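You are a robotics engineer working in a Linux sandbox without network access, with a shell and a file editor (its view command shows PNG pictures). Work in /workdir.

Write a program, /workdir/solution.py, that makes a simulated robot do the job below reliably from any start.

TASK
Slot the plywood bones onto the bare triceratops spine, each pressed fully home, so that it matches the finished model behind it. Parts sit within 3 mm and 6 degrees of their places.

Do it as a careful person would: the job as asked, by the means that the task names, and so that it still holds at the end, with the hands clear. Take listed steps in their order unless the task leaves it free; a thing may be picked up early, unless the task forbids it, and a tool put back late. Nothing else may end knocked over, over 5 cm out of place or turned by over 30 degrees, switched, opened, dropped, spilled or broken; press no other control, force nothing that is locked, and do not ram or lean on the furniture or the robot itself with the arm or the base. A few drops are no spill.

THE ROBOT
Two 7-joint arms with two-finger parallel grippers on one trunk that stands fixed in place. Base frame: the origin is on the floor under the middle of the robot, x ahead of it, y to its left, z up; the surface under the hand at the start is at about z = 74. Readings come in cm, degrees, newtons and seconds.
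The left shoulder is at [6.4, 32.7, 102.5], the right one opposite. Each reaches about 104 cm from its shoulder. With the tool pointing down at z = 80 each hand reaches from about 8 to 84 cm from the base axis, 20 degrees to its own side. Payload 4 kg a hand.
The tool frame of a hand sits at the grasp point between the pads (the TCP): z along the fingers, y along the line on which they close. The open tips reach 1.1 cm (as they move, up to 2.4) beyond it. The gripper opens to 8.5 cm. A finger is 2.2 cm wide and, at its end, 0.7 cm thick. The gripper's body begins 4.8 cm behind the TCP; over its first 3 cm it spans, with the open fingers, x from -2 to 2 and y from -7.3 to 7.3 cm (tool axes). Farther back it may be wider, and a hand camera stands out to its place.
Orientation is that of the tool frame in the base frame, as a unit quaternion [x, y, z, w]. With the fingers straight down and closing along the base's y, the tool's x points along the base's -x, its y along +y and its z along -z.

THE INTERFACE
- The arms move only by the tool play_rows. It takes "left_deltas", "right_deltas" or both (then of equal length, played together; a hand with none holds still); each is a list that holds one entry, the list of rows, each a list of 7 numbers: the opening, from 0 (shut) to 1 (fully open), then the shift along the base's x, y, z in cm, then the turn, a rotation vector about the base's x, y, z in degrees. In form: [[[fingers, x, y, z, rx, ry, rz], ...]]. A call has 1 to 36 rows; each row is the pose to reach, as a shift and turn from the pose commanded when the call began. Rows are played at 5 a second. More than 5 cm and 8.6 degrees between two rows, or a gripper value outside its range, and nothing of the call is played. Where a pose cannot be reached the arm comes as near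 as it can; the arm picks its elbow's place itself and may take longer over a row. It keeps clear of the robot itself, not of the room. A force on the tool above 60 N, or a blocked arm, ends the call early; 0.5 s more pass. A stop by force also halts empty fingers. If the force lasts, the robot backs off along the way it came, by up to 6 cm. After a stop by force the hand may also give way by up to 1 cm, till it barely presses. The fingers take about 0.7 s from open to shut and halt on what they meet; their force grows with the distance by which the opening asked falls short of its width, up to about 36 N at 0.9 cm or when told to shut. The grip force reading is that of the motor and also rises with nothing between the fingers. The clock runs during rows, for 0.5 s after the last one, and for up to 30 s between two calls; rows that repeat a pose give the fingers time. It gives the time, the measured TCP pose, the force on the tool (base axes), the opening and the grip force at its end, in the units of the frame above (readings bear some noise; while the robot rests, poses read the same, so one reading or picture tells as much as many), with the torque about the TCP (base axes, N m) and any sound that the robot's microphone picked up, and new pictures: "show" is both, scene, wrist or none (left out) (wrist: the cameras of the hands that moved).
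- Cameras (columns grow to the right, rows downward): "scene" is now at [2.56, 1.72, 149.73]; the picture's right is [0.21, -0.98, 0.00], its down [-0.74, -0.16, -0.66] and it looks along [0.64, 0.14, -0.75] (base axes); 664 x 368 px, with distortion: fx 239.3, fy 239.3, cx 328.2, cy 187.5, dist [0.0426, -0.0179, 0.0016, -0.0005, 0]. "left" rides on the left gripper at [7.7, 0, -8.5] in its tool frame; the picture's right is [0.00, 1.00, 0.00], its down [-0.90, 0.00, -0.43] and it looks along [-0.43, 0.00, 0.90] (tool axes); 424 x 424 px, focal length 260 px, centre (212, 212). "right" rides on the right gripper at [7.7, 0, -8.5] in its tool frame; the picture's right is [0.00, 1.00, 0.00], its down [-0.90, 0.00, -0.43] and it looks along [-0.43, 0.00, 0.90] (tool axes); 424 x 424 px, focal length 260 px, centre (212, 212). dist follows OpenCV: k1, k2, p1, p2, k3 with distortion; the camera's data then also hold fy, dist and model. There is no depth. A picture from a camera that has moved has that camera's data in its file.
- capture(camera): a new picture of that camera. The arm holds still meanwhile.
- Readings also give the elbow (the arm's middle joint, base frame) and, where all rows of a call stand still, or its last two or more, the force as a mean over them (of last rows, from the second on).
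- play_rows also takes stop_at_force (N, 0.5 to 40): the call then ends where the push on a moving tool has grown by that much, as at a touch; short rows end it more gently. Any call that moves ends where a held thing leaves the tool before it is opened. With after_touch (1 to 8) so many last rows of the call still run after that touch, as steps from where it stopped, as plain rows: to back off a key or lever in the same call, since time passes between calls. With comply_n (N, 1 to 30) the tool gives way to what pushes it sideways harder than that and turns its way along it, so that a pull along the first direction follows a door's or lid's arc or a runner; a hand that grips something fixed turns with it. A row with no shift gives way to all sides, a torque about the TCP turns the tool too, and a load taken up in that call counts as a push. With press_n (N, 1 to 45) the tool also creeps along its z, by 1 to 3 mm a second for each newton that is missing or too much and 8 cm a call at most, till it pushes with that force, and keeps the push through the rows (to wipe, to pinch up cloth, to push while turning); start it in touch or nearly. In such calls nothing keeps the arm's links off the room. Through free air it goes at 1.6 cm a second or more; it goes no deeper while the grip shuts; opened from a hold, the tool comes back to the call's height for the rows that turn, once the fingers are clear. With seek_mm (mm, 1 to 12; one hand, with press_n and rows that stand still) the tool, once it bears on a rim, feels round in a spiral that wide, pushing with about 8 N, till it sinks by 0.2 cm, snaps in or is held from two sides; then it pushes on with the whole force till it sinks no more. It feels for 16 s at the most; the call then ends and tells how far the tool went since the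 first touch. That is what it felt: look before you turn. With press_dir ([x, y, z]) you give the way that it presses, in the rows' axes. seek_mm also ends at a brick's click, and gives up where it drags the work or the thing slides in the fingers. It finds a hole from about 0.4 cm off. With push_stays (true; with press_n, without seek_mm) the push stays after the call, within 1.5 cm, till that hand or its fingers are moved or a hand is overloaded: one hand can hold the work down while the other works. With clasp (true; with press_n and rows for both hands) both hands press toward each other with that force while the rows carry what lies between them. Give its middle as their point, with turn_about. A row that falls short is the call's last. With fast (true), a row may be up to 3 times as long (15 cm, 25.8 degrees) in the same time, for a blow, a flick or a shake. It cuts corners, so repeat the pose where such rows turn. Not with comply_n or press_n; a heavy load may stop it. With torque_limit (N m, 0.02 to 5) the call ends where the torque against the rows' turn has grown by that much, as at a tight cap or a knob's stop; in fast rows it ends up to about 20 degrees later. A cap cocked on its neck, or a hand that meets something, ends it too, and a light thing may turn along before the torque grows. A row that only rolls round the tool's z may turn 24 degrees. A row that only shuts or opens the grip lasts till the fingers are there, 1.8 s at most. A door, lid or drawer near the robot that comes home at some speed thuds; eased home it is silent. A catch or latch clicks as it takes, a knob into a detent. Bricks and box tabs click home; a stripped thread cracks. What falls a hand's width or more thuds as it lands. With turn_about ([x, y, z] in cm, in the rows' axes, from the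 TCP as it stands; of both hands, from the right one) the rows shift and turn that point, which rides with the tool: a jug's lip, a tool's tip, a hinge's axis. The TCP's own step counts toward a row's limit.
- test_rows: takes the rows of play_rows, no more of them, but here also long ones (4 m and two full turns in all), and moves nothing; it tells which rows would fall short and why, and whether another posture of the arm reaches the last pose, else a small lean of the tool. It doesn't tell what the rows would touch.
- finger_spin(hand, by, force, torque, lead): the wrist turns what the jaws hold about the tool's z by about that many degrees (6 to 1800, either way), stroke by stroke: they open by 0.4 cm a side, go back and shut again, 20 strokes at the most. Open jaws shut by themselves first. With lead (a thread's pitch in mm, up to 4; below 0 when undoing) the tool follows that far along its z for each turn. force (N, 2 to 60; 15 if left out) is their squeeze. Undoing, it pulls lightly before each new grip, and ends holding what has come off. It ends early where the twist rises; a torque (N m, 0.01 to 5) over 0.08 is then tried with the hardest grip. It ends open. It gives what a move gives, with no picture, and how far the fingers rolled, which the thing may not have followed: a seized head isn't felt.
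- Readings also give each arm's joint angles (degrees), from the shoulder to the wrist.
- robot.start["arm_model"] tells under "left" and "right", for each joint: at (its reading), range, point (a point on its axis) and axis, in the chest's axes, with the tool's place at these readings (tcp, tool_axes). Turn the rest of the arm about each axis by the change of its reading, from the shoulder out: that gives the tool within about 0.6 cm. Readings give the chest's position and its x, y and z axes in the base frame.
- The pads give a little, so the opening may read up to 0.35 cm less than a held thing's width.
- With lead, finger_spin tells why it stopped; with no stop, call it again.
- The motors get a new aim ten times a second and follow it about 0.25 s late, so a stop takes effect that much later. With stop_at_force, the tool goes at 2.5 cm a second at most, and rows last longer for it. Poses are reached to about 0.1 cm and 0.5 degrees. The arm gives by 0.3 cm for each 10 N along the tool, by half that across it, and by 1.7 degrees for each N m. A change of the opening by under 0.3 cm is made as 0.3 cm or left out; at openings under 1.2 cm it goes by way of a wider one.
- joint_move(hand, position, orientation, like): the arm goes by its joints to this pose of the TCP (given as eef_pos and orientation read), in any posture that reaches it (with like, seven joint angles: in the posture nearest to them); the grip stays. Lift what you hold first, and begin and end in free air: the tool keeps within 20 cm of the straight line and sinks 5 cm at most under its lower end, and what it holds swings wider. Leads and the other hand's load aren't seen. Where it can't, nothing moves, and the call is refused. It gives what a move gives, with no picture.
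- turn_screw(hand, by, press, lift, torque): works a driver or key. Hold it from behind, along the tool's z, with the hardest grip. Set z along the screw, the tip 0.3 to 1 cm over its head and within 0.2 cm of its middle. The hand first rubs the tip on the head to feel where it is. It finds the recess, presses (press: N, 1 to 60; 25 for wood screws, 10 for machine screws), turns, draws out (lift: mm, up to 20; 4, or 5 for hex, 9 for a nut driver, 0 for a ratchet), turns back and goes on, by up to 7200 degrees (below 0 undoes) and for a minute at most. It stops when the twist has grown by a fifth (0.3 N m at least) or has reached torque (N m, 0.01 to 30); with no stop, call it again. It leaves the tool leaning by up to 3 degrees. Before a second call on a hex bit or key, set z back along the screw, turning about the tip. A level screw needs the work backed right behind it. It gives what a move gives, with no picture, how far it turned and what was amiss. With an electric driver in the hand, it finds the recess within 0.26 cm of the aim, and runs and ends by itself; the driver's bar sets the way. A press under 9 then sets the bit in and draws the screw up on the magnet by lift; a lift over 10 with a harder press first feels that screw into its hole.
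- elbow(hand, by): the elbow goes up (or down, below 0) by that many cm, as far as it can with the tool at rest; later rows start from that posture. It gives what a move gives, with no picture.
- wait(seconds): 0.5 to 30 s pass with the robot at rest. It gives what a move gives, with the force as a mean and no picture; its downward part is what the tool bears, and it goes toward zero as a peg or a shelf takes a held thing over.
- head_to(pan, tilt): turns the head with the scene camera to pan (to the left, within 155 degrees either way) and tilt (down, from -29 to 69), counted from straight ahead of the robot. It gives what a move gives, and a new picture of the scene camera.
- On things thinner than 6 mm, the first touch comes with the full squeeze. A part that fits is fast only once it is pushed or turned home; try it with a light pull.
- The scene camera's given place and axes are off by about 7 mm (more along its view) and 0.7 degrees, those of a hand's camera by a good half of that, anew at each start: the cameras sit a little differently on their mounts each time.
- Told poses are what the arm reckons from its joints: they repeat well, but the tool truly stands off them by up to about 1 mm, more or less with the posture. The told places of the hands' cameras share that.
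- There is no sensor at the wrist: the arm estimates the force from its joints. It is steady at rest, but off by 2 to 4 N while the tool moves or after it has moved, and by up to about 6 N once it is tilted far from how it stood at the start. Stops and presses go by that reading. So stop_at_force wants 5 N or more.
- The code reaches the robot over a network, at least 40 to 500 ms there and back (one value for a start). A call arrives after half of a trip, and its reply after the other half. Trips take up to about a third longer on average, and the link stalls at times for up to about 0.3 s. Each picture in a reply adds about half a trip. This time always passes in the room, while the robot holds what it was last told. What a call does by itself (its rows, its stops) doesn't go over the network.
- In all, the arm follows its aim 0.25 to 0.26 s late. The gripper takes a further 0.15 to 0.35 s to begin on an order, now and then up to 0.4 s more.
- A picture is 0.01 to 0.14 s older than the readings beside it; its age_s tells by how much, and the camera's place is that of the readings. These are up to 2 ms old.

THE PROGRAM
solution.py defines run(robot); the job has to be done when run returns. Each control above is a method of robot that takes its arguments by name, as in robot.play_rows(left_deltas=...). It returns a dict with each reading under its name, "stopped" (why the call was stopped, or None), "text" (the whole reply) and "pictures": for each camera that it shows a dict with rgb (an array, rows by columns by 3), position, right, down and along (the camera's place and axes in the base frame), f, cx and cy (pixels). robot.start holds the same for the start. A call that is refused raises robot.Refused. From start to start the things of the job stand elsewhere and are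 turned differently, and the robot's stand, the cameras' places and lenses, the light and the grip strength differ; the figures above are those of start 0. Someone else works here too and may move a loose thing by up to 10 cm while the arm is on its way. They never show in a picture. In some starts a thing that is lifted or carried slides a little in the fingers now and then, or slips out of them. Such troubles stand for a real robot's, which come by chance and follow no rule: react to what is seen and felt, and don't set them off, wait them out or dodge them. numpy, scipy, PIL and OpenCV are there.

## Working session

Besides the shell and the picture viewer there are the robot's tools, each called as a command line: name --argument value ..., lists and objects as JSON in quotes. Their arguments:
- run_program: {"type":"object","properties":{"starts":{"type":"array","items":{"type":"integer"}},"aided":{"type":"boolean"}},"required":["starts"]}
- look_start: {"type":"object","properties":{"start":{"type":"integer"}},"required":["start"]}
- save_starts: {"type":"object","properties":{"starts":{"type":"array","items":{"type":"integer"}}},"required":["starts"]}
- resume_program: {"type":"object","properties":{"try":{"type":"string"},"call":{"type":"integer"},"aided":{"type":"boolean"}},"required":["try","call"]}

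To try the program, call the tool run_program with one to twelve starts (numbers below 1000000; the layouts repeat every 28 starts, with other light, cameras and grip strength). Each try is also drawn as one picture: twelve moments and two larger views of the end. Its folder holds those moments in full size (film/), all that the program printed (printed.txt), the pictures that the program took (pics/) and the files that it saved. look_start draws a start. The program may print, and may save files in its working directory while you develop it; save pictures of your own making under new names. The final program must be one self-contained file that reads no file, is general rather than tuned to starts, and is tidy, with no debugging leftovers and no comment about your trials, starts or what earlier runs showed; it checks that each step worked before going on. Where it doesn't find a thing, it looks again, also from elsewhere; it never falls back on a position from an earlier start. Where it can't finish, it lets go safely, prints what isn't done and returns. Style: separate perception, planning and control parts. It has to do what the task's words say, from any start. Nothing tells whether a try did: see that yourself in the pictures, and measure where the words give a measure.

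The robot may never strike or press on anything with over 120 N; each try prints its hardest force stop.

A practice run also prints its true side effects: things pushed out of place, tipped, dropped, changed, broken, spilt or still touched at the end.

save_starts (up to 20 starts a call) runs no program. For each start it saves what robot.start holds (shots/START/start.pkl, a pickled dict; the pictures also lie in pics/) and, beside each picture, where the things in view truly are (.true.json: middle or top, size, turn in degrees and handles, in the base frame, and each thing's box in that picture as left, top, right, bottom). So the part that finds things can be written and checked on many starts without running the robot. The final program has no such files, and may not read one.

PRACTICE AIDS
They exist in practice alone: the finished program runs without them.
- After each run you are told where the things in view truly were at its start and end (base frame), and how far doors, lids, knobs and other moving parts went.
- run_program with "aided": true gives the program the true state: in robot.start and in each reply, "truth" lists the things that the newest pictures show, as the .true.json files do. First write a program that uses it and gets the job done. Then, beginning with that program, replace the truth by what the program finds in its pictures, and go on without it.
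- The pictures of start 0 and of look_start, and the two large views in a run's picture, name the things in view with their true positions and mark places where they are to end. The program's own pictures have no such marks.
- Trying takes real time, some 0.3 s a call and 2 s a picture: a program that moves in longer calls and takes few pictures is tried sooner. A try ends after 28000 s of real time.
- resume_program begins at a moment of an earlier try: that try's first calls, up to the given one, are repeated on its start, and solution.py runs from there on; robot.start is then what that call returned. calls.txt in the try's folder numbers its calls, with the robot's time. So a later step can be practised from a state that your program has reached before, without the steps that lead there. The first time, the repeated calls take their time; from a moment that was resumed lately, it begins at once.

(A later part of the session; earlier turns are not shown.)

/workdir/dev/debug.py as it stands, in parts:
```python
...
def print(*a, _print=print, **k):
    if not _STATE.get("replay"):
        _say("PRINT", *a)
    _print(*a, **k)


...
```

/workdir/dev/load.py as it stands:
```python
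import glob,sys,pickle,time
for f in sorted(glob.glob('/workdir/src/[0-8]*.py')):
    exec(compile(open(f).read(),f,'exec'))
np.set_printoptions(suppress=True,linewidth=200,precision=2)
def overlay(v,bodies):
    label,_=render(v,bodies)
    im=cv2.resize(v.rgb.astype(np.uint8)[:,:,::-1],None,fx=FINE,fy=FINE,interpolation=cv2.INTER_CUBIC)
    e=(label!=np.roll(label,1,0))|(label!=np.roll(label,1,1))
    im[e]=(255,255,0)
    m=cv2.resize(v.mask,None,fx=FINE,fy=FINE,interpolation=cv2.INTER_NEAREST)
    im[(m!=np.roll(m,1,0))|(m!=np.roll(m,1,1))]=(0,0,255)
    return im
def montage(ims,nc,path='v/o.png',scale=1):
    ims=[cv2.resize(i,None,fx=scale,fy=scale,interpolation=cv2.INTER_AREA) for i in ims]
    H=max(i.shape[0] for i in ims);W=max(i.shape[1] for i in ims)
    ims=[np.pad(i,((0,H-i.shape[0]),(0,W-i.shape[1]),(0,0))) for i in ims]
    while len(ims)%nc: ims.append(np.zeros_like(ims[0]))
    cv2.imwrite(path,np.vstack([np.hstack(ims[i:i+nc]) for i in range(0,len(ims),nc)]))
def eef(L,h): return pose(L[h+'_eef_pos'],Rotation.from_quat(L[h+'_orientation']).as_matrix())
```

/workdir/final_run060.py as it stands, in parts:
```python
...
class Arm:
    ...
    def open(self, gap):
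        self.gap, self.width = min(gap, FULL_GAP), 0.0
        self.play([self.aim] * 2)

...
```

```bash
cd /workdir; cat dev/check.py; head -2 dev/end052.txt; cat > dev/end060.txt <<'EOF'
269: 51.7 -4.2 80.8 -26; 48.5 -2.7 85.4 154; 51.0 -3.9 84.6 -25; 53.5 -5.1 85.8 154; 45.9 -1.5 86.1 154; 43.6 -4.3 81.8 -26; 46.7 2.0 81.8 -26; 56.0 -6.3 85.6 155; 55.4 -9.9 81.4 -25; 58.4 -3.6 81.4 -25; 59.1 -7.8 86.1 154
270: 57.2 -15.2 80.8 -155; 60.4 -13.7 85.4 -155; 57.9 -14.8 84.6 -155; 55.3 -16.0 85.8 -155; 62.9 -12.5 86.1 -155; 62.2 -9.0 81.8 -155; 65.2 -15.3 81.8 -155; 52.8 -17.2 85.6 -155; 50.4 -14.5 81.4 -155; 53.4 -20.8 81.4 -155; 49.7 -18.7 86.1 -155
271: 68.0 -2.4 80.8 -128; 70.2 0.4 85.4 53; 68.5 -1.8 84.6 52; 66.8 -4.0 85.8 52; 71.9 2.6 86.1 53; 75.2 1.2 81.8 -127; 69.6 5.4 81.8 -127; 65.1 -6.3 85.6 53; 61.7 -4.9 81.4 -127; 67.3 -9.2 81.4 -127; 63.0 -9.0 86.1 53
272: 65.3 0.4 80.8 -102; 66.0 3.8 85.4 78; 65.4 1.1 84.6 78; 64.8 -1.6 85.8 78; 66.6 6.6 86.1 78; 63.4 8.1 81.8 -102; 70.2 6.7 81.8 -102; 64.2 -4.4 85.6 78; 60.6 -4.6 81.4 -102; 67.5 -6.1 81.4 -102; 63.5 -7.7 86.1 78
273: 62.6 -4.7 80.8 99; 63.1 -8.2 85.4 -81; 62.7 -5.4 84.6 -81; 62.3 -2.7 85.8 -81; 63.6 -11.0 86.1 -81; 67.2 -11.3 81.8 99; 60.3 -12.3 81.8 99; 61.9 0.1 85.6 -81; 65.2 1.6 81.4 99; 58.3 0.5 81.4 99; 61.3 3.5 86.1 -81
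274: 51.9 10.3 80.8 -123; 53.8 13.3 85.4 57; 52.3 10.9 84.6 57; 50.8 8.6 85.8 57; 55.3 15.6 86.1 57; 52.8 18.2 81.8 -123; 58.7 14.4 81.8 -123; 49.3 6.2 85.6 57; 45.8 7.3 81.4 -123; 51.7 3.5 81.4 -123; 47.4 3.3 86.1 57
275: 65.4 -1.0 80.8 62; 63.7 -4.1 85.4 62; 65.0 -1.6 84.6 62; 66.3 0.9 85.8 62; 62.4 -6.6 86.1 62; 65.0 -9.0 81.8 62; 58.9 -5.7 81.8 62; 67.7 3.3 85.6 62; 71.2 2.5 81.4 62; 65.0 5.8 81.4 62; 69.3 6.3 86.1 62
276: 57.7 -1.9 80.8 143; 60.5 -4.0 85.4 143; 58.3 -2.3 84.6 143; 56.0 -0.6 85.8 143; 62.7 -5.7 86.1 143; 65.5 -3.4 81.8 143; 61.3 -9.0 81.8 143; 53.8 1.1 85.6 143; 55.2 4.4 81.4 143; 50.9 -1.1 81.4 143; 51.1 3.2 86.1 143
277: 48.3 -6.2 80.8 174; 51.9 -6.6 85.4 174; 49.1 -6.3 84.6 174; 46.3 -6.0 85.8 174; 54.6 -6.9 86.1 174; 55.1 -10.4 81.8 174; 55.8 -3.5 81.8 174; 43.5 -5.7 85.6 174; 42.2 -9.1 81.4 174; 42.9 -2.1 81.4 174; 40.1 -5.3 86.1 174
278: 66.2 2.0 80.8 -152; 69.3 3.7 85.4 -152; 66.8 2.4 84.6 -152; 64.3 1.1 85.8 -152; 71.8 5.0 86.1 -152; 74.2 2.3 81.8 -153; 70.9 8.5 81.8 -152; 61.9 -0.2 85.6 -152; 62.6 -3.7 81.4 -153; 59.4 2.5 81.4 -152; 58.8 -1.8 86.1 -152
279: 65.4 1.7 80.8 35; 62.4 -0.3 85.4 -145; 64.7 1.3 84.6 -145; 67.0 2.9 85.8 -145; 60.2 -1.9 86.1 -145; 61.5 -5.3 81.8 35; 57.4 0.4 81.8 35; 69.3 4.5 85.6 -145; 72.1 2.2 81.4 35; 68.1 7.9 81.4 35; 72.1 6.4 86.1 -145
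280: 64.1 10.6 80.8 -164; 67.6 11.6 85.4 17; 64.9 10.8 84.6 16; 62.2 10.0 85.8 16; 70.2 12.3 86.1 16; 70.1 15.9 81.8 -164; 72.0 9.2 81.8 -164; 59.5 9.2 85.6 16; 57.6 12.3 81.4 -164; 59.5 5.6 81.4 -164; 56.2 8.3 86.1 16
EOF
python3 dev/check.py dev/end060.txt; cat dev/h8.py; ls runs/060_start275; tail -5 runs/060_start275/calls.txt | cut -c1-200
```

```text
"""End poses as told after each run: spine, mid, long, short, hip, hind, hind, shoulder, fore, fore, frill (x y z yaw)."""
import sys, numpy as np
WANT = {  # in the spine's frame (x from its middle, |y|, z)
 'mid':(-3.555,0,85.4),'long':(-0.755,0,84.6),'short':(2.045,0,85.8),'hip':(-6.355,0,86.1),'hind':(-7.26,3.5,81.8),
 'shoulder':(4.845,0,85.6),'fore':(5.775,3.5,81.4),'frill':(8.245,0,86.1)}
NAMES=['mid','long','short','hip','hind','hind','shoulder','fore','fore','frill']
for line in open(sys.argv[1]):
    start,rest=line.split(':'); v=np.array(rest.replace(';',' ').split(),float).reshape(11,4)
    a=np.radians(v[0,3]); R=np.array([[np.cos(a),np.sin(a)],[-np.sin(a),np.cos(a)]])
    errs,angs,sides=[],[],{}
    for n,p in zip(NAMES,v[1:]):
        xy=R@(p[:2]-v[0,:2]); w=WANT[n]
        errs.append(np.linalg.norm([xy[0]-w[0],abs(xy[1])-w[1],p[2]-w[2]]))
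        per=360 if n in('hind','fore') else 180
        angs.append(abs((p[3]-v[0,3]+per/2)%per-per/2)); sides.setdefault(n,[]).append(np.sign(xy[1]))
    print(start,'worst %.1f mm (%s), %d deg'%(10*max(errs),NAMES[int(np.argmax(errs))],max(angs)),'legs on both sides',sum(sides['hind'])==0==sum(sides['fore']))
261: 66.9 2.0 80.8 -94; 67.1 5.5 85.4 -94; 66.9 2.7 84.6 -94; 66.7 -0.1 85.8 -94; 67.3 8.3 86.1 -94; 70.9 8.9 81.8 -95; 63.9 9.4 81.8 -94; 66.5 -2.9 85.6 -94; 69.9 -4.1 81.4 -94; 63.0 -3.6 81.4 -94; 66.3 -6.3 86.1 -94
262: 66.2 -2.0 80.8 -136; 68.7 0.5 85.4 -136; 66.7 -1.5 84.6 44; 64.7 -3.4 85.8 -136; 70.7 2.5 86.1 -136; 73.8 0.6 81.8 -136; 68.9 5.6 81.8 -136; 62.7 -5.4 85.6 -136; 64.5 -8.5 81.4 -136; 59.6 -3.5 81.4 -135; 60.3 -7.7 86.1 -136
269 worst 1.4 mm (hind), 1 deg legs on both sides True
270 worst 1.1 mm (hind), 0 deg legs on both sides True
271 worst 1.4 mm (fore), 1 deg legs on both sides True
272 worst 1.3 mm (hind), 0 deg legs on both sides True
273 worst 1.2 mm (hind), 0 deg legs on both sides True
274 worst 1.5 mm (hind), 0 deg legs on both sides True
275 worst 1.1 mm (short), 0 deg legs on both sides True
276 worst 1.4 mm (fore), 0 deg legs on both sides True
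277 worst 0.9 mm (hind), 0 deg legs on both sides True
278 worst 1.8 mm (fore), 1 deg legs on both sides True
279 worst 1.0 mm (mid), 0 deg legs on both sides True
280 worst 0.9 mm (shoulder), 1 deg legs on both sides True
"""Where the bone holder stands in the pictures of an unaided run (camera mount not calibrated: about 0.4 cm)."""
exec(open('/workdir/dev/load.py').read())
import json
run=sys.argv[1]; x,y,yaw=map(float,sys.argv[2:5]); ns=set(map(int,sys.argv[5:]))
calls=[int(l.split()[0]) for l in open(f'runs/{run}/calls.txt') if l.split()[0].isdigit() and l.split()[-1]=='capture']
pics=sorted(f for f in glob.glob(f'runs/{run}/pics/*.png') if 'scene' not in f and '/000_' not in f)
w=World(); b=[h for h in w.holders if 'bone' in h.name][0]; b.link.pose=pose((x,y,b.height),yaw=yaw); b.found=b.measured=b.upset=True
for n,f in zip(calls,pics):
    if n in ns:
        j=json.load(open(f[:-3]+'json')); j=j.get('camera',j) if isinstance(j.get('camera'),dict) else j
        j['rgb']=cv2.imread(f)[:,:,::-1]
        r=locate(w,b,View(j,Link()),ARM_PLAY); p=b.link.pose
        print(n,round(r,2),p[:2,3],round(np.degrees(np.arctan2(p[1,0],p[0,0]))),'moved',np.round(np.hypot(p[0,3]-x,p[1,3]-y),1))
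calls.txt
film
film.png
pics
printed.txt
solution.py
259 726.9 s play_rows
260 729.0 s play_rows
261 729.2 s capture
262 734.9 s play_rows
263 738.6 s play_rows
```

```bash
cd /workdir; python3 - <<'EOF'
from PIL import Image, ImageDraw
import glob, os
tiles=[]
for s in range(269,281):
    fs=sorted(glob.glob(f"runs/060_start{s}/film/*"))
    if s==269: print([os.path.basename(f) for f in fs], Image.open(fs[0]).size)
    tiles.append((s,fs))
W=Image.new("RGB",(1500,4*330))
for i,(s,fs) in enumerate(tiles):
    im=Image.open(f"runs/060_start{s}/film.png").crop((0,620,640,980)).crop((110,60,560,300)).resize((500,267))
    W.paste(im,((i%3)*500,(i//3)*270)); ImageDraw.Draw(W).text(((i%3)*500+4,(i//3)*270+4),str(s),fill=(255,0,0))
W.crop((0,0,1500,1080)).save("v/ends060.png")
EOF
```

```text
['00_0s.png', '01_33s.png', '02_60s.png', '03_88s.png', '04_134s.png', '05_178s.png', '06_213s.png', '07_276s.png', '08_352s.png', '09_456s.png', '10_570s.png', '11_711s.png'] (640, 400)
```

View /workdir/v/ends060.png

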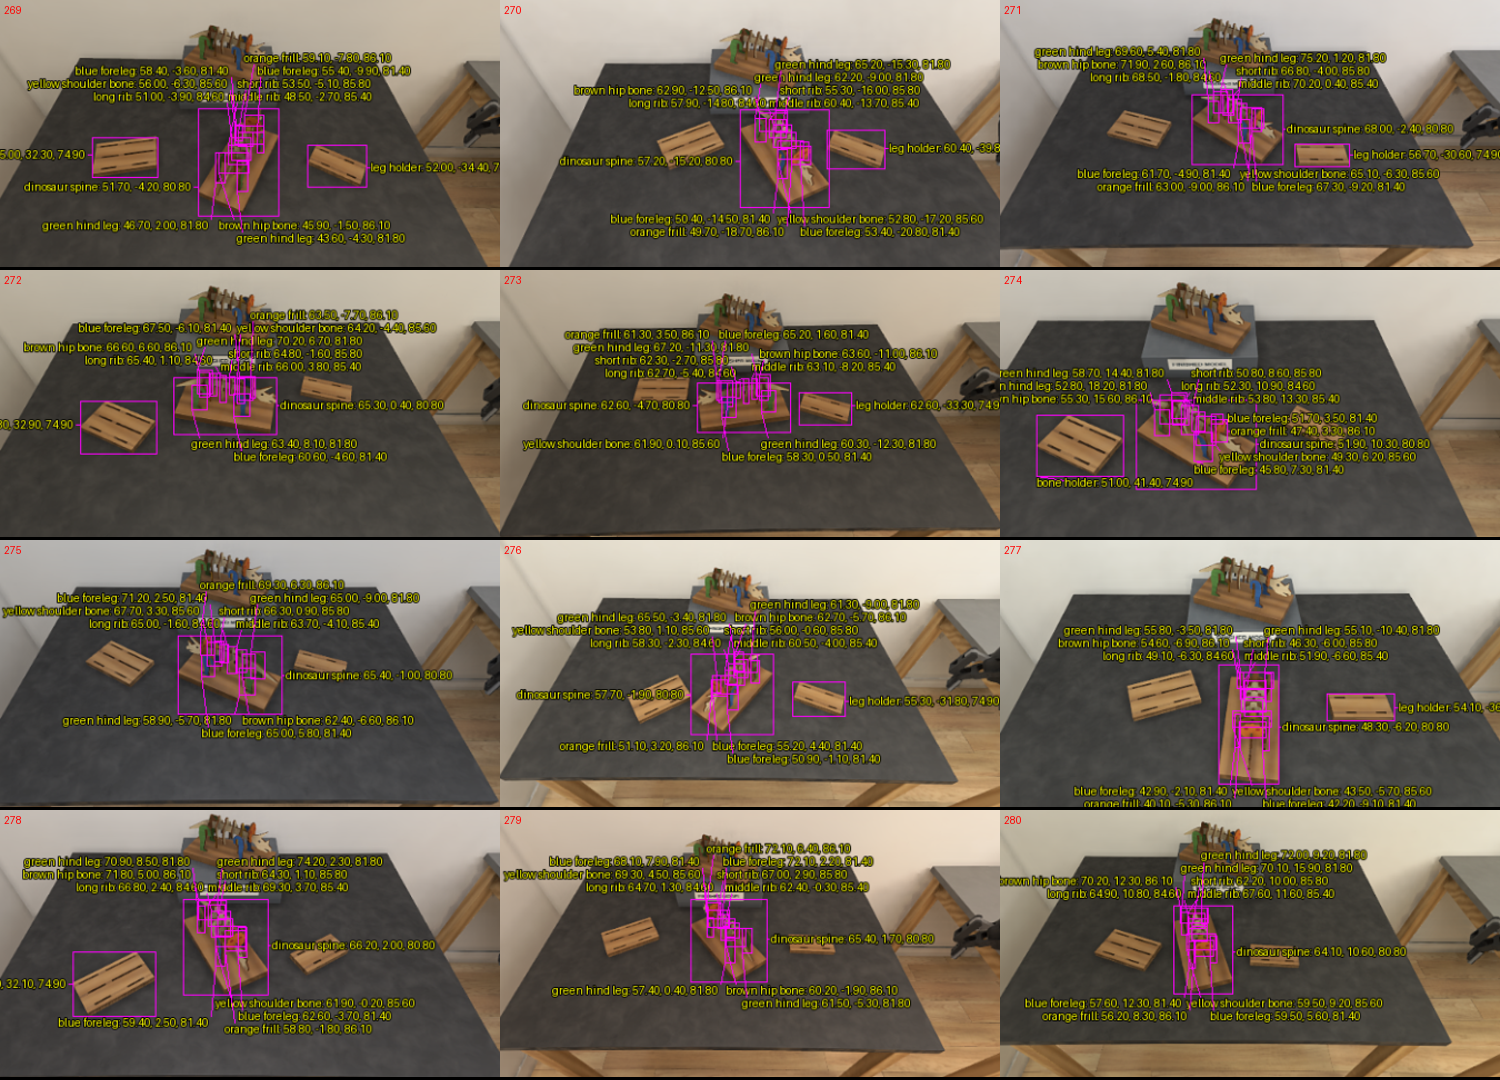

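View /workdir/runs/060_start276/film.png

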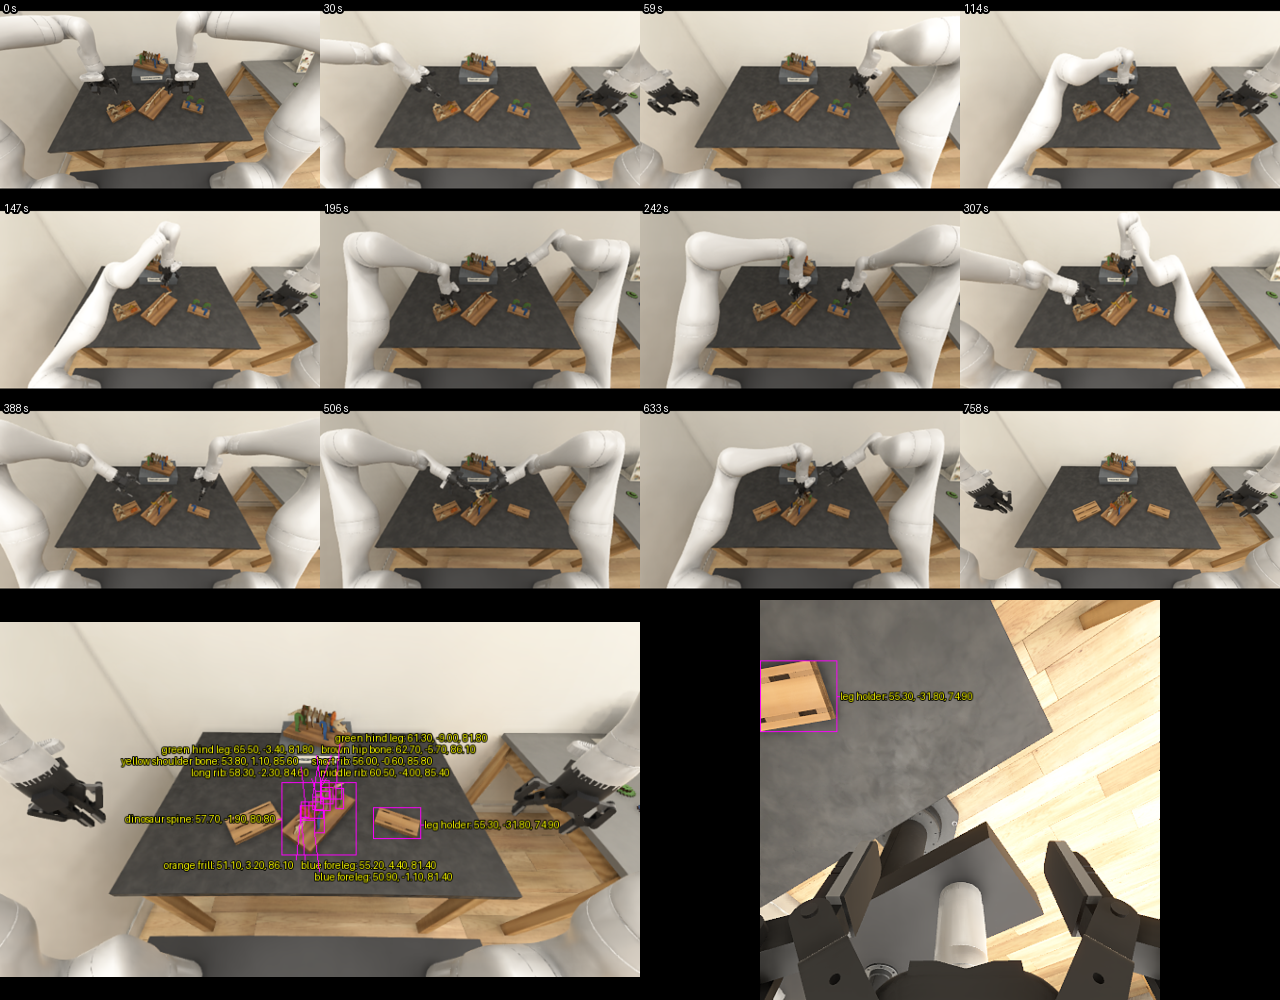

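run_program --starts '[281,282,283,284,285,286,287,288,289,290,291,292]'

```text
start 281: the program ran to its end; ended at 652 s after 253 calls; force stops 0; side effects: none; picture: runs/061_start281/film.png
truly, at the start (base frame, cm): dinosaur spine middle [57.8, -3.2, 80.8], turned 2.0 degrees; middle rib middle [49.9, 25.5, 78.1], turned -147.0 degrees; long rib middle [53.2, 28.5, 78.9], turned -147.0 degrees; short rib middle [46.2, 23.1, 77.4], turned -147.0 degrees; brown hip bone middle [58.3, 20.5, 77.3], turned -147.0 degrees; green hind leg middle [71.4, -29.5, 79.6], turned -64.0 degrees; green hind leg middle [74.9, -36.7, 79.6], turned -64.0 degrees; yellow shoulder bone middle [54.6, 18.1, 77.3], turned -147.0 degrees; blue foreleg middle [66.9, -31.6, 79.3], turned -64.0 degrees; blue foreleg middle [70.4, -38.8, 79.3], turned -64.0 degrees; orange frill middle [51.2, 15.3, 77.7], turned -147.0 degrees; bone holder middle [52.5, 21.4, 74.9], turned -57.0 degrees; leg holder middle [70.9, -34.1, 74.9], turned -64.0 degrees
truly, at the end (base frame, cm): dinosaur spine middle [57.8, -3.2, 80.8], turned 2.0 degrees; middle rib middle [54.2, -3.4, 85.4], turned -178.0 degrees; long rib middle [57.0, -3.3, 84.6], turned -178.0 degrees; short rib middle [59.8, -3.1, 85.8], turned -178.0 degrees; brown hip bone middle [51.4, -3.5, 86.1], turned -178.0 degrees; green hind leg middle [50.4, 0.0, 81.8], turned 2.0 degrees; green hind leg middle [50.7, -7.0, 81.8], turned 2.0 degrees; yellow shoulder bone middle [62.6, -3.0, 85.6], turned -178.0 degrees; blue foreleg middle [63.7, -6.5, 81.4], turned 2.0 degrees; blue foreleg middle [63.4, 0.5, 81.4], turned 2.0 degrees; orange frill middle [66.0, -2.9, 86.1], turned -178.0 degrees

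start 282: the program ran to its end; ended at 752 s after 259 calls; force stops 0; side effects: none; picture: runs/061_start282/film.png
truly, at the start (base frame, cm): dinosaur spine middle [59.0, -4.0, 80.8], turned -178.0 degrees; middle rib middle [69.0, 39.1, 78.1], turned 160.0 degrees; long rib middle [73.4, 38.3, 78.9], turned 160.0 degrees; short rib middle [64.9, 40.6, 77.4], turned 160.0 degrees; brown hip bone middle [70.2, 29.4, 77.3], turned 160.0 degrees; green hind leg middle [67.7, -28.4, 79.6], turned -113.0 degrees; green hind leg middle [64.5, -35.7, 79.6], turned -113.0 degrees; yellow shoulder bone middle [66.0, 30.8, 77.3], turned 160.0 degrees; blue foreleg middle [63.1, -26.4, 79.3], turned -113.0 degrees; blue foreleg middle [59.9, -33.8, 79.3], turned -113.0 degrees; orange frill middle [61.7, 31.9, 77.7], turned 160.0 degrees; bone holder middle [67.4, 34.6, 74.9], turned -110.0 degrees
truly, at the end (base frame, cm): dinosaur spine middle [59.0, -4.0, 80.8], turned -178.0 degrees; middle rib middle [62.6, -3.8, 85.4], turned 2.0 degrees; long rib middle [59.8, -4.0, 84.6], turned 3.0 degrees; short rib middle [57.0, -4.0, 85.8], turned 3.0 degrees; brown hip bone middle [65.4, -3.7, 86.1], turned 2.0 degrees; green hind leg middle [66.1, -0.2, 81.8], turned -177.0 degrees; green hind leg middle [66.4, -7.2, 81.8], turned -178.0 degrees; yellow shoulder bone middle [54.2, -4.2, 85.6], turned 2.0 degrees; blue foreleg middle [53.1, -0.7, 81.4], turned -178.0 degrees; blue foreleg middle [53.4, -7.7, 81.4], turned -178.0 degrees; orange frill middle [50.8, -4.3, 86.1], turned 2.0 degrees

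start 283: the program ran to its end; ended at 664 s after 246 calls; force stops 0; side effects: none; picture: runs/061_start283/film.png
truly, at the start (base frame, cm): dinosaur spine middle [61.2, -5.6, 80.8], turned -64.0 degrees; middle rib middle [59.6, 28.3, 78.1], turned -171.0 degrees; long rib middle [63.8, 29.7, 78.9], turned -171.0 degrees; short rib middle [55.3, 27.6, 77.4], turned -171.0 degrees; brown hip bone middle [65.3, 20.3, 77.3], turned -171.0 degrees; green hind leg middle [57.6, -32.8, 79.6], turned -101.0 degrees; green hind leg middle [56.1, -40.6, 79.6], turned -101.0 degrees; yellow shoulder bone middle [60.9, 19.6, 77.3], turned -171.0 degrees; blue foreleg middle [52.7, -31.8, 79.3], turned -101.0 degrees; blue foreleg middle [51.2, -39.7, 79.3], turned -101.0 degrees; orange frill middle [56.7, 18.5, 77.7], turned -171.0 degrees; leg holder middle [54.4, -36.2, 74.9], turned -101.0 degrees; bone holder middle [60.3, 23.6, 74.9], turned -81.0 degrees; finished model middle [90.8, -5.9, 90.6], turned -116.0 degrees
truly, at the end (base frame, cm): dinosaur spine middle [61.2, -5.7, 80.8], turned -64.0 degrees; middle rib middle [59.6, -2.5, 85.4], turned -64.0 degrees; long rib middle [60.9, -5.0, 84.6], turned -64.0 degrees; short rib middle [62.1, -7.5, 85.8], turned -63.0 degrees; brown hip bone middle [58.4, 0.0, 86.1], turned -64.0 degrees; green hind leg middle [54.9, -0.7, 81.8], turned -64.0 degrees; green hind leg middle [61.2, 2.4, 81.8], turned -64.0 degrees; yellow shoulder bone middle [63.4, -10.0, 85.6], turned -63.0 degrees; blue foreleg middle [60.7, -12.4, 81.4], turned -63.0 degrees; blue foreleg middle [66.9, -9.3, 81.4], turned -63.0 degrees; orange frill middle [64.9, -13.1, 86.1], turned 116.0 degrees; leg holder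 middle [54.4, -36.2, 74.9], turned -102.0 degrees

start 284: the program ran to its end; ended at 751 s after 262 calls; force stops 0; side effects: none; picture: runs/061_start284/film.png
truly, at the start (base frame, cm): dinosaur spine middle [64.6, -10.3, 80.8], turned 12.0 degrees; middle rib middle [55.8, 24.3, 78.1], turned 140.0 degrees; long rib middle [59.6, 22.1, 78.9], turned 140.0 degrees; short rib middle [52.4, 27.1, 77.4], turned 140.0 degrees; brown hip bone middle [53.6, 14.8, 77.3], turned 140.0 degrees; green hind leg middle [60.4, -31.5, 79.6], turned -82.0 degrees; green hind leg middle [61.5, -39.4, 79.6], turned -82.0 degrees; yellow shoulder bone middle [50.2, 17.6, 77.3], turned 140.0 degrees; blue foreleg middle [55.4, -32.2, 79.3], turned -82.0 degrees; blue foreleg middle [56.6, -40.1, 79.3], turned -82.0 degrees; orange frill middle [46.5, 20.0, 77.7], turned 140.0 degrees; bone holder middle [52.7, 20.6, 74.9], turned -130.0 degrees; leg holder middle [58.5, -35.8, 74.9], turned -82.0 degrees
truly, at the end (base frame, cm): dinosaur spine middle [64.6, -10.3, 80.8], turned 12.0 degrees; middle rib middle [61.2, -11.1, 85.4], turned 12.0 degrees; long rib middle [63.9, -10.5, 84.6], turned 12.0 degrees; short rib middle [66.7, -9.9, 85.8], turned -168.0 degrees; brown hip bone middle [58.4, -11.6, 86.1], turned 12.0 degrees; green hind leg middle [58.3, -15.2, 81.8], turned 12.0 degrees; green hind leg middle [56.9, -8.4, 81.8], turned 11.0 degrees; yellow shoulder bone middle [69.4, -9.3, 85.6], turned -168.0 degrees; blue foreleg middle [71.0, -12.6, 81.4], turned 12.0 degrees; blue foreleg middle [69.6, -5.7, 81.4], turned 12.0 degrees; orange frill middle [72.7, -8.6, 86.1], turned 12.0 degrees; leg holder middle [58.5, -35.8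, 74.9], turned -82.0 degrees

start 285: the program ran to its end; ended at 978 s after 323 calls; force stops 0; side effects: none; picture: runs/061_start285/film.png
truly, at the start (base frame, cm): dinosaur spine middle [50.4, 17.3, 80.8], turned 157.0 degrees; middle rib middle [46.1, 46.9, 78.1], turned -154.0 degrees; long rib middle [49.8, 49.4, 78.9], turned -154.0 degrees; short rib middle [42.1, 44.9, 77.4], turned -154.0 degrees; brown hip bone middle [53.9, 40.9, 77.3], turned -154.0 degrees; green hind leg middle [51.4, -20.4, 79.6], turned -125.0 degrees; green hind leg middle [46.8, -27.0, 79.6], turned -125.0 degrees; yellow shoulder bone middle [49.9, 38.9, 77.3], turned -154.0 degrees; blue foreleg middle [47.3, -17.5, 79.3], turned -125.0 degrees; blue foreleg middle [42.8, -24.1, 79.3], turned -125.0 degrees; orange frill middle [46.2, 36.6, 77.7], turned -154.0 degrees; bone holder middle [48.2, 42.5, 74.9], turned -64.0 degrees; leg holder middle [47.1, -22.2, 74.9], turned -125.0 degrees; finished model middle [91.1, 10.2, 90.6], turned -116.0 degrees
truly, at the end (base frame, cm): dinosaur spine middle [50.4, 17.3, 80.8], turned 157.0 degrees; middle rib middle [53.7, 16.0, 85.4], turned 158.0 degrees; long rib middle [51.1, 17.0, 84.6], turned -22.0 degrees; short rib middle [48.5, 18.1, 85.8], turned 158.0 degrees; brown hip bone middle [56.3, 14.9, 86.1], turned 157.0 degrees; green hind leg middle [58.4, 17.8, 81.8], turned 158.0 degrees; green hind leg middle [55.7, 11.3, 81.8], turned 158.0 degrees; yellow shoulder bone middle [45.9, 19.2, 85.6], turned 158.0 degrees; blue foreleg middle [46.4, 22.8, 81.4], turned 158.0 degrees; blue foreleg middle [43.7, 16.3, 81.4], turned 157.0 degrees; orange frill middle [42.8, 20.5, 86.1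], turned 158.0 degrees; bone holder middle [48.2, 42.5, 74.9], turned -64.0 degrees; leg holder middle [47.0, -22.1, 74.9], turned -124.0 degrees
hind leg: the piece slipped out of the right hand
long rib: the piece slipped out of the left hand
frill: the grasp does not suit its seat

start 286: the program ran to its end; ended at 833 s after 330 calls; force stops 0; side effects: none; picture: runs/061_start286/film.png
truly, at the start (base frame, cm): dinosaur spine middle [58.1, 5.7, 80.8], turned -105.0 degrees; middle rib middle [65.7, 39.5, 78.1], turned 152.0 degrees; long rib middle [69.9, 38.1, 78.9], turned 152.0 degrees; short rib middle [61.8, 41.6, 77.4], turned 152.0 degrees; brown hip bone middle [65.5, 29.7, 77.3], turned 152.0 degrees; green hind leg middle [67.3, -21.8, 79.6], turned -61.0 degrees; green hind leg middle [71.2, -28.9, 79.6], turned -61.0 degrees; yellow shoulder bone middle [61.6, 31.7, 77.3], turned 152.0 degrees; blue foreleg middle [62.9, -24.2, 79.3], turned -61.0 degrees; blue foreleg middle [66.8, -31.3, 79.3], turned -61.0 degrees; orange frill middle [57.4, 33.4, 77.7], turned 152.0 degrees; bone holder middle [63.4, 35.3, 74.9], turned -118.0 degrees; leg holder middle [67.0, -26.5, 74.9], turned -61.0 degrees
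truly, at the end (base frame, cm): dinosaur spine middle [58.1, 5.7, 80.8], turned -105.0 degrees; middle rib middle [59.1, 9.2, 85.4], turned 75.0 degrees; long rib middle [58.3, 6.5, 84.6], turned 75.0 degrees; short rib middle [57.6, 3.8, 85.8], turned 75.0 degrees; brown hip bone middle [59.8, 11.9, 86.1], turned 75.0 degrees; green hind leg middle [63.4, 11.8, 81.8], turned -105.0 degrees; green hind leg middle [56.6, 13.6, 81.8], turned -105.0 degrees; yellow shoulder bone middle [56.9, 1.0, 85.6], turned 75.0 degrees; blue foreleg middle [60.0, -0.8, 81.4], turned -105.0 degrees; blue foreleg middle [53.3, 1.0, 81.4], turned -104.0 degrees; orange frill middle [56.0, -2.2, 86.1], turned 75.0 degrees; bone holder middle [63.7, 35.2, 74.9], turned -119.0 degrees
hind leg: the grasp does not suit its seat
middle rib: the piece slipped out of the left hand

start 287: the program ran to its end; ended at 621 s after 242 calls; force stops 0; side effects: none; picture: runs/061_start287/film.png
truly, at the start (base frame, cm): dinosaur spine middle [63.2, -2.4, 80.8], turned 39.0 degrees; middle rib middle [68.1, 34.8, 78.1], turned 173.0 degrees; long rib middle [72.6, 35.0, 78.9], turned 173.0 degrees; short rib middle [63.8, 35.3, 77.4], turned 173.0 degrees; brown hip bone middle [71.4, 25.5, 77.3], turned 173.0 degrees; green hind leg middle [72.6, -29.3, 79.6], turned -91.0 degrees; green hind leg middle [72.4, -37.3, 79.6], turned -91.0 degrees; yellow shoulder bone middle [67.1, 26.0, 77.3], turned 173.0 degrees; blue foreleg middle [67.6, -29.2, 79.3], turned -91.0 degrees; blue foreleg middle [67.4, -37.2, 79.3], turned -91.0 degrees; orange frill middle [62.6, 26.1, 77.7], turned 173.0 degrees
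truly, at the end (base frame, cm): dinosaur spine middle [63.3, -2.4, 80.8], turned 39.0 degrees; middle rib middle [60.5, -4.7, 85.4], turned 39.0 degrees; long rib middle [62.7, -2.9, 84.6], turned 39.0 degrees; short rib middle [64.8, -1.1, 85.8], turned 38.0 degrees; brown hip bone middle [58.3, -6.4, 86.1], turned -141.0 degrees; green hind leg middle [59.9, -9.7, 81.8], turned 39.0 degrees; green hind leg middle [55.4, -4.2, 81.8], turned 39.0 degrees; yellow shoulder bone middle [67.0, 0.6, 85.6], turned 39.0 degrees; blue foreleg middle [70.0, -1.5, 81.4], turned 39.0 degrees; blue foreleg middle [65.6, 3.9, 81.4], turned 39.0 degrees; orange frill middle [69.7, 2.8, 86.1], turned 39.0 degrees

start 288: the program ran to its end; ended at 699 s after 241 calls; force stops 0; side effects: none; picture: runs/061_start288/film.png
truly, at the start (base frame, cm): dinosaur spine middle [55.7, -0.7, 80.8], turned -159.0 degrees; middle rib middle [61.0, 33.8, 78.1], turned 170.0 degrees; long rib middle [65.5, 33.8, 78.9], turned 170.0 degrees; short rib middle [56.7, 34.6, 77.4], turned 170.0 degrees; brown hip bone middle [63.9, 24.4, 77.3], turned 170.0 degrees; green hind leg middle [70.4, -18.9, 79.6], turned -86.0 degrees; green hind leg middle [71.0, -26.9, 79.6], turned -86.0 degrees; yellow shoulder bone middle [59.6, 25.2, 77.3], turned 170.0 degrees; blue foreleg middle [65.4, -19.3, 79.3], turned -86.0 degrees; blue foreleg middle [66.0, -27.2, 79.3], turned -86.0 degrees; orange frill middle [55.1, 25.4, 77.7], turned 170.0 degrees; bone holder middle [60.2, 29.1, 74.9], turned -100.0 degrees
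truly, at the end (base frame, cm): dinosaur spine middle [55.7, -0.7, 80.8], turned -159.0 degrees; middle rib middle [59.0, 0.6, 85.4], turned 21.0 degrees; long rib middle [56.4, -0.4, 84.6], turned -159.0 degrees; short rib middle [53.8, -1.4, 85.8], turned 21.0 degrees; brown hip bone middle [61.6, 1.6, 86.1], turned -159.0 degrees; green hind leg middle [61.2, 5.2, 81.8], turned -159.0 degrees; green hind leg middle [63.7, -1.4, 81.8], turned -159.0 degrees; yellow shoulder bone middle [51.2, -2.4, 85.6], turned -159.0 degrees; blue foreleg middle [49.1, 0.5, 81.4], turned -159.0 degrees; blue foreleg middle [51.5, -6.0, 81.4], turned -159.0 degrees; orange frill middle [48.0, -3.6, 86.1], turned -160.0 degrees

start 289: the program ran to its end; ended at 893 s after 294 calls; force stops 0; side effects: none; picture: runs/061_start289/film.png
truly, at the start (base frame, cm): dinosaur spine middle [70.9, 2.1, 80.8], turned -94.0 degrees; middle rib middle [56.2, 35.5, 78.1], turned -169.0 degrees; long rib middle [60.4, 37.0, 78.9], turned -169.0 degrees; short rib middle [51.9, 34.7, 77.4], turned -169.0 degrees; brown hip bone middle [62.1, 27.7, 77.3], turned -169.0 degrees; green hind leg middle [71.3, -23.2, 79.6], turned -62.0 degrees; green hind leg middle [75.1, -30.3, 79.6], turned -62.0 degrees; yellow shoulder bone middle [57.8, 26.9, 77.3], turned -169.0 degrees; blue foreleg middle [66.9, -25.6, 79.3], turned -62.0 degrees; blue foreleg middle [70.7, -32.6, 79.3], turned -62.0 degrees; orange frill middle [53.6, 25.6, 77.7], turned -169.0 degrees; bone holder middle [57.1, 30.8, 74.9], turned -79.0 degrees
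truly, at the end (base frame, cm): dinosaur spine middle [66.8, 2.0, 80.8], turned -94.0 degrees; middle rib middle [67.0, 5.6, 85.4], turned 86.0 degrees; long rib middle [66.8, 2.8, 84.6], turned -94.0 degrees; short rib middle [66.6, 0.0, 85.8], turned -94.0 degrees; brown hip bone middle [67.2, 8.4, 86.1], turned -94.0 degrees; green hind leg middle [70.8, 9.0, 81.8], turned -94.0 degrees; green hind leg middle [63.8, 9.5, 81.8], turned -94.0 degrees; yellow shoulder bone middle [66.4, -2.8, 85.6], turned -94.0 degrees; blue foreleg middle [69.8, -4.0, 81.4], turned -94.0 degrees; blue foreleg middle [62.8, -3.5, 81.4], turned -94.0 degrees; orange frill middle [66.2, -6.2, 86.1], turned -94.0 degrees; bone holder middle [57.1, 30.8, 74.9], turned -80.0 degrees
middle rib: the grasp does not suit its seat

start 290: the program ran to its end; ended at 721 s after 279 calls; force stops 0; side effects: none; picture: runs/061_start290/film.png
truly, at the start (base frame, cm): dinosaur spine middle [70.2, -2.0, 80.8], turned -135.0 degrees; middle rib middle [74.3, 34.8, 78.1], turned -178.0 degrees; long rib middle [78.6, 35.6, 78.9], turned -178.0 degrees; short rib middle [69.9, 34.6, 77.4], turned -178.0 degrees; brown hip bone middle [79.0, 26.1, 77.3], turned -178.0 degrees; green hind leg middle [62.4, -29.4, 79.6], turned -52.0 degrees; yellow shoulder bone middle [74.6, 26.0, 77.3], turned -178.0 degrees; blue foreleg middle [58.4, -32.4, 79.3], turned -52.0 degrees; blue foreleg middle [63.3, -38.8, 79.3], turned -52.0 degrees; orange frill middle [70.2, 25.3, 77.7], turned -178.0 degrees; leg holder middle [62.8, -34.1, 74.9], turned -52.0 degrees
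truly, at the end (base frame, cm): dinosaur spine middle [66.2, -2.0, 80.8], turned -136.0 degrees; middle rib middle [68.7, 0.5, 85.4], turned -135.0 degrees; long rib middle [66.7, -1.4, 84.6], turned 44.0 degrees; short rib middle [64.7, -3.4, 85.8], turned -136.0 degrees; brown hip bone middle [70.7, 2.5, 86.1], turned -136.0 degrees; green hind leg middle [73.8, 0.6, 81.8], turned -135.0 degrees; green hind leg middle [68.9, 5.6, 81.8], turned -136.0 degrees; yellow shoulder bone middle [62.7, -5.4, 85.6], turned -136.0 degrees; blue foreleg middle [64.5, -8.5, 81.4], turned -136.0 degrees; blue foreleg middle [59.6, -3.5, 81.4], turned -136.0 degrees; orange frill middle [60.3, -7.7, 86.1], turned -136.0 degrees; leg holder middle [62.7, -34.1, 74.9], turned -52.0 degrees

start 291: the program ran to its end; ended at 765 s after 251 calls; force stops 0; side effects: none; picture: runs/061_start291/film.png
truly, at the start (base frame, cm): dinosaur spine middle [64.5, 8.9, 80.8], turned -109.0 degrees; middle rib middle [62.6, 47.5, 78.1], turned 154.0 degrees; long rib middle [66.8, 46.2, 78.9], turned 154.0 degrees; short rib middle [58.6, 49.5, 77.4], turned 154.0 degrees; brown hip bone middle [62.6, 37.7, 77.3], turned 154.0 degrees; green hind leg middle [59.2, -16.9, 79.6], turned -93.0 degrees; green hind leg middle [58.8, -24.9, 79.6], turned -93.0 degrees; yellow shoulder bone middle [58.7, 39.6, 77.3], turned 154.0 degrees; blue foreleg middle [54.2, -16.6, 79.3], turned -93.0 degrees; blue foreleg middle [53.8, -24.6, 79.3], turned -93.0 degrees; orange frill middle [54.5, 41.1, 77.7], turned 154.0 degrees; bone holder middle [60.5, 43.2, 74.9], turned -116.0 degrees; leg holder middle [56.5, -20.7, 74.9], turned -93.0 degrees
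truly, at the end (base frame, cm): dinosaur spine middle [64.5, 8.9, 80.8], turned -109.0 degrees; middle rib middle [65.7, 12.3, 85.4], turned 71.0 degrees; long rib middle [64.8, 9.6, 84.6], turned 71.0 degrees; short rib middle [63.8, 7.0, 85.8], turned 71.0 degrees; brown hip bone middle [66.6, 14.9, 86.1], turned 71.0 degrees; green hind leg middle [70.2, 14.6, 81.8], turned -109.0 degrees; green hind leg middle [63.6, 16.9, 81.8], turned -109.0 degrees; yellow shoulder bone middle [62.9, 4.3, 85.6], turned 71.0 degrees; blue foreleg middle [59.3, 4.6, 81.4], turned -109.0 degrees; blue foreleg middle [65.9, 2.3, 81.4], turned -109.0 degrees; orange frill middle [61.8, 1.1, 86.1], turned 71.0 degrees; bone holder middle [60.5, 43.2, 74.9], turned -117.0 degrees

start 292: the program ran to its end; ended at 678 s after 241 calls; force stops 0; side effects: none; picture: runs/061_start292/film.png
truly, at the start (base frame, cm): dinosaur spine middle [51.2, 2.2, 80.8], turned -135.0 degrees; middle rib middle [45.9, 42.2, 78.1], turned -158.0 degrees; long rib middle [49.7, 44.5, 78.9], turned -158.0 degrees; short rib middle [41.8, 40.6, 77.4], turned -158.0 degrees; brown hip bone middle [53.2, 35.7, 77.3], turned -158.0 degrees; green hind leg middle [63.9, -25.4, 79.6], turned -78.0 degrees; green hind leg middle [65.6, -33.2, 79.6], turned -78.0 degrees; yellow shoulder bone middle [49.2, 34.1, 77.3], turned -158.0 degrees; blue foreleg middle [59.0, -26.5, 79.3], turned -78.0 degrees; blue foreleg middle [60.7, -34.3, 79.3], turned -78.0 degrees; orange frill middle [45.3, 32.0, 77.7], turned -158.0 degrees; bone holder middle [47.7, 37.8, 74.9], turned -68.0 degrees; leg holder middle [62.3, -29.8, 74.9], turned -78.0 degrees
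truly, at the end (base frame, cm): dinosaur spine middle [51.2, 2.2, 80.8], turned -135.0 degrees; middle rib middle [53.7, 4.7, 85.4], turned -135.0 degrees; long rib middle [51.7, 2.7, 84.6], turned -135.0 degrees; short rib middle [49.8, 0.8, 85.8], turned -135.0 degrees; brown hip bone middle [55.7, 6.7, 86.1], turned -135.0 degrees; green hind leg middle [58.8, 4.8, 81.8], turned -135.0 degrees; green hind leg middle [53.9, 9.8, 81.8], turned -135.0 degrees; yellow shoulder bone middle [47.8, -1.2, 85.6], turned -135.0 degrees; blue foreleg middle [49.5, -4.4, 81.4], turned -135.0 degrees; blue foreleg middle [44.6, 0.6, 81.4], turned -135.0 degrees; orange frill middle [45.3, -3.6, 86.1], turned -135.0 degrees; bone holder middle [47.5, 37.7, 74.9], turned -69.0 degrees
```

```bash
cd /workdir; cat > dev/end061.txt <<'EOF'
281: 57.8 -3.2 80.8 2; 54.2 -3.4 85.4 -178; 57.0 -3.3 84.6 -178; 59.8 -3.1 85.8 -178; 51.4 -3.5 86.1 -178; 50.4 0.0 81.8 2; 50.7 -7.0 81.8 2; 62.6 -3.0 85.6 -178; 63.7 -6.5 81.4 2; 63.4 0.5 81.4 2; 66.0 -2.9 86.1 -178
282: 59.0 -4.0 80.8 -178; 62.6 -3.8 85.4 2; 59.8 -4.0 84.6 3; 57.0 -4.0 85.8 3; 65.4 -3.7 86.1 2; 66.1 -0.2 81.8 -177; 66.4 -7.2 81.8 -178; 54.2 -4.2 85.6 2; 53.1 -0.7 81.4 -178; 53.4 -7.7 81.4 -178; 50.8 -4.3 86.1 2
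283: 61.2 -5.7 80.8 -64; 59.6 -2.5 85.4 -64; 60.9 -5.0 84.6 -64; 62.1 -7.5 85.8 -63; 58.4 0.0 86.1 -64; 54.9 -0.7 81.8 -64; 61.2 2.4 81.8 -64; 63.4 -10.0 85.6 -63; 60.7 -12.4 81.4 -63; 66.9 -9.3 81.4 -63; 64.9 -13.1 86.1 116
284: 64.6 -10.3 80.8 12; 61.2 -11.1 85.4 12; 63.9 -10.5 84.6 12; 66.7 -9.9 85.8 -168; 58.4 -11.6 86.1 12; 58.3 -15.2 81.8 12; 56.9 -8.4 81.8 11; 69.4 -9.3 85.6 -168; 71.0 -12.6 81.4 12; 69.6 -5.7 81.4 12; 72.7 -8.6 86.1 12
285: 50.4 17.3 80.8 157; 53.7 16.0 85.4 158; 51.1 17.0 84.6 -22; 48.5 18.1 85.8 158; 56.3 14.9 86.1 157; 58.4 17.8 81.8 158; 55.7 11.3 81.8 158; 45.9 19.2 85.6 158; 46.4 22.8 81.4 158; 43.7 16.3 81.4 157; 42.8 20.5 86.1 158
286: 58.1 5.7 80.8 -105; 59.1 9.2 85.4 75; 58.3 6.5 84.6 75; 57.6 3.8 85.8 75; 59.8 11.9 86.1 75; 63.4 11.8 81.8 -105; 56.6 13.6 81.8 -105; 56.9 1.0 85.6 75; 60.0 -0.8 81.4 -105; 53.3 1.0 81.4 -104; 56.0 -2.2 86.1 75
287: 63.3 -2.4 80.8 39; 60.5 -4.7 85.4 39; 62.7 -2.9 84.6 39; 64.8 -1.1 85.8 38; 58.3 -6.4 86.1 -141; 59.9 -9.7 81.8 39; 55.4 -4.2 81.8 39; 67.0 0.6 85.6 39; 70.0 -1.5 81.4 39; 65.6 3.9 81.4 39; 69.7 2.8 86.1 39
288: 55.7 -0.7 80.8 -159; 59.0 0.6 85.4 21; 56.4 -0.4 84.6 -159; 53.8 -1.4 85.8 21; 61.6 1.6 86.1 -159; 61.2 5.2 81.8 -159; 63.7 -1.4 81.8 -159; 51.2 -2.4 85.6 -159; 49.1 0.5 81.4 -159; 51.5 -6.0 81.4 -159; 48.0 -3.6 86.1 -160
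289: 66.8 2.0 80.8 -94; 67.0 5.6 85.4 86; 66.8 2.8 84.6 -94; 66.6 0.0 85.8 -94; 67.2 8.4 86.1 -94; 70.8 9.0 81.8 -94; 63.8 9.5 81.8 -94; 66.4 -2.8 85.6 -94; 69.8 -4.0 81.4 -94; 62.8 -3.5 81.4 -94; 66.2 -6.2 86.1 -94
290: 66.2 -2.0 80.8 -136; 68.7 0.5 85.4 -135; 66.7 -1.4 84.6 44; 64.7 -3.4 85.8 -136; 70.7 2.5 86.1 -136; 73.8 0.6 81.8 -135; 68.9 5.6 81.8 -136; 62.7 -5.4 85.6 -136; 64.5 -8.5 81.4 -136; 59.6 -3.5 81.4 -136; 60.3 -7.7 86.1 -136
291: 64.5 8.9 80.8 -109; 65.7 12.3 85.4 71; 64.8 9.6 84.6 71; 63.8 7.0 85.8 71; 66.6 14.9 86.1 71; 70.2 14.6 81.8 -109; 63.6 16.9 81.8 -109; 62.9 4.3 85.6 71; 59.3 4.6 81.4 -109; 65.9 2.3 81.4 -109; 61.8 1.1 86.1 71
292: 51.2 2.2 80.8 -135; 53.7 4.7 85.4 -135; 51.7 2.7 84.6 -135; 49.8 0.8 85.8 -135; 55.7 6.7 86.1 -135; 58.8 4.8 81.8 -135; 53.9 9.8 81.8 -135; 47.8 -1.2 85.6 -135; 49.5 -4.4 81.4 -135; 44.6 0.6 81.4 -135; 45.3 -3.6 86.1 -135
EOF
python3 dev/check.py dev/end061.txt
python3 - <<'EOF'
from PIL import Image, ImageDraw
import glob, numpy as np
# early frame (head already turned) against the last one: red = early, cyan = end
for name,run,rng in (("a","060",range(269,281)),("b","061",range(281,293))):
    W=Image.new("RGB",(1620,4*300))
    for i,s in enumerate(rng):
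        fs=sorted(glob.glob(f"runs/{run}_start{s}/film/*"))
        a,b=(np.array(Image.open(f).convert("RGB")) for f in (fs[1],fs[-1]))
        im=Image.fromarray(np.dstack([a[...,0],b[...,0],b[...,0]])).crop((170,80,490,258)).resize((540,300),Image.LANCZOS)
        W.paste(im,((i%3)*540,(i//3)*300)); ImageDraw.Draw(W).text(((i%3)*540+4,(i//3)*300+4),str(s),fill=(255,255,0))
    W.save(f"v/ov_{name}.png")
EOF
```

```text
281 worst 0.9 mm (hip), 0 deg legs on both sides True
282 worst 0.9 mm (hip), 1 deg legs on both sides True
283 worst 1.2 mm (fore), 1 deg legs on both sides True
284 worst 1.3 mm (hind), 1 deg legs on both sides True
285 worst 1.3 mm (hind), 1 deg legs on both sides True
286 worst 1.0 mm (mid), 1 deg legs on both sides True
287 worst 0.9 mm (short), 1 deg legs on both sides True
288 worst 0.7 mm (fore), 1 deg legs on both sides True
289 worst 1.1 mm (fore), 0 deg legs on both sides True
290 worst 1.1 mm (hip), 1 deg legs on both sides True
291 worst 0.6 mm (mid), 0 deg legs on both sides True
292 worst 1.0 mm (fore), 0 deg legs on both sides True
```

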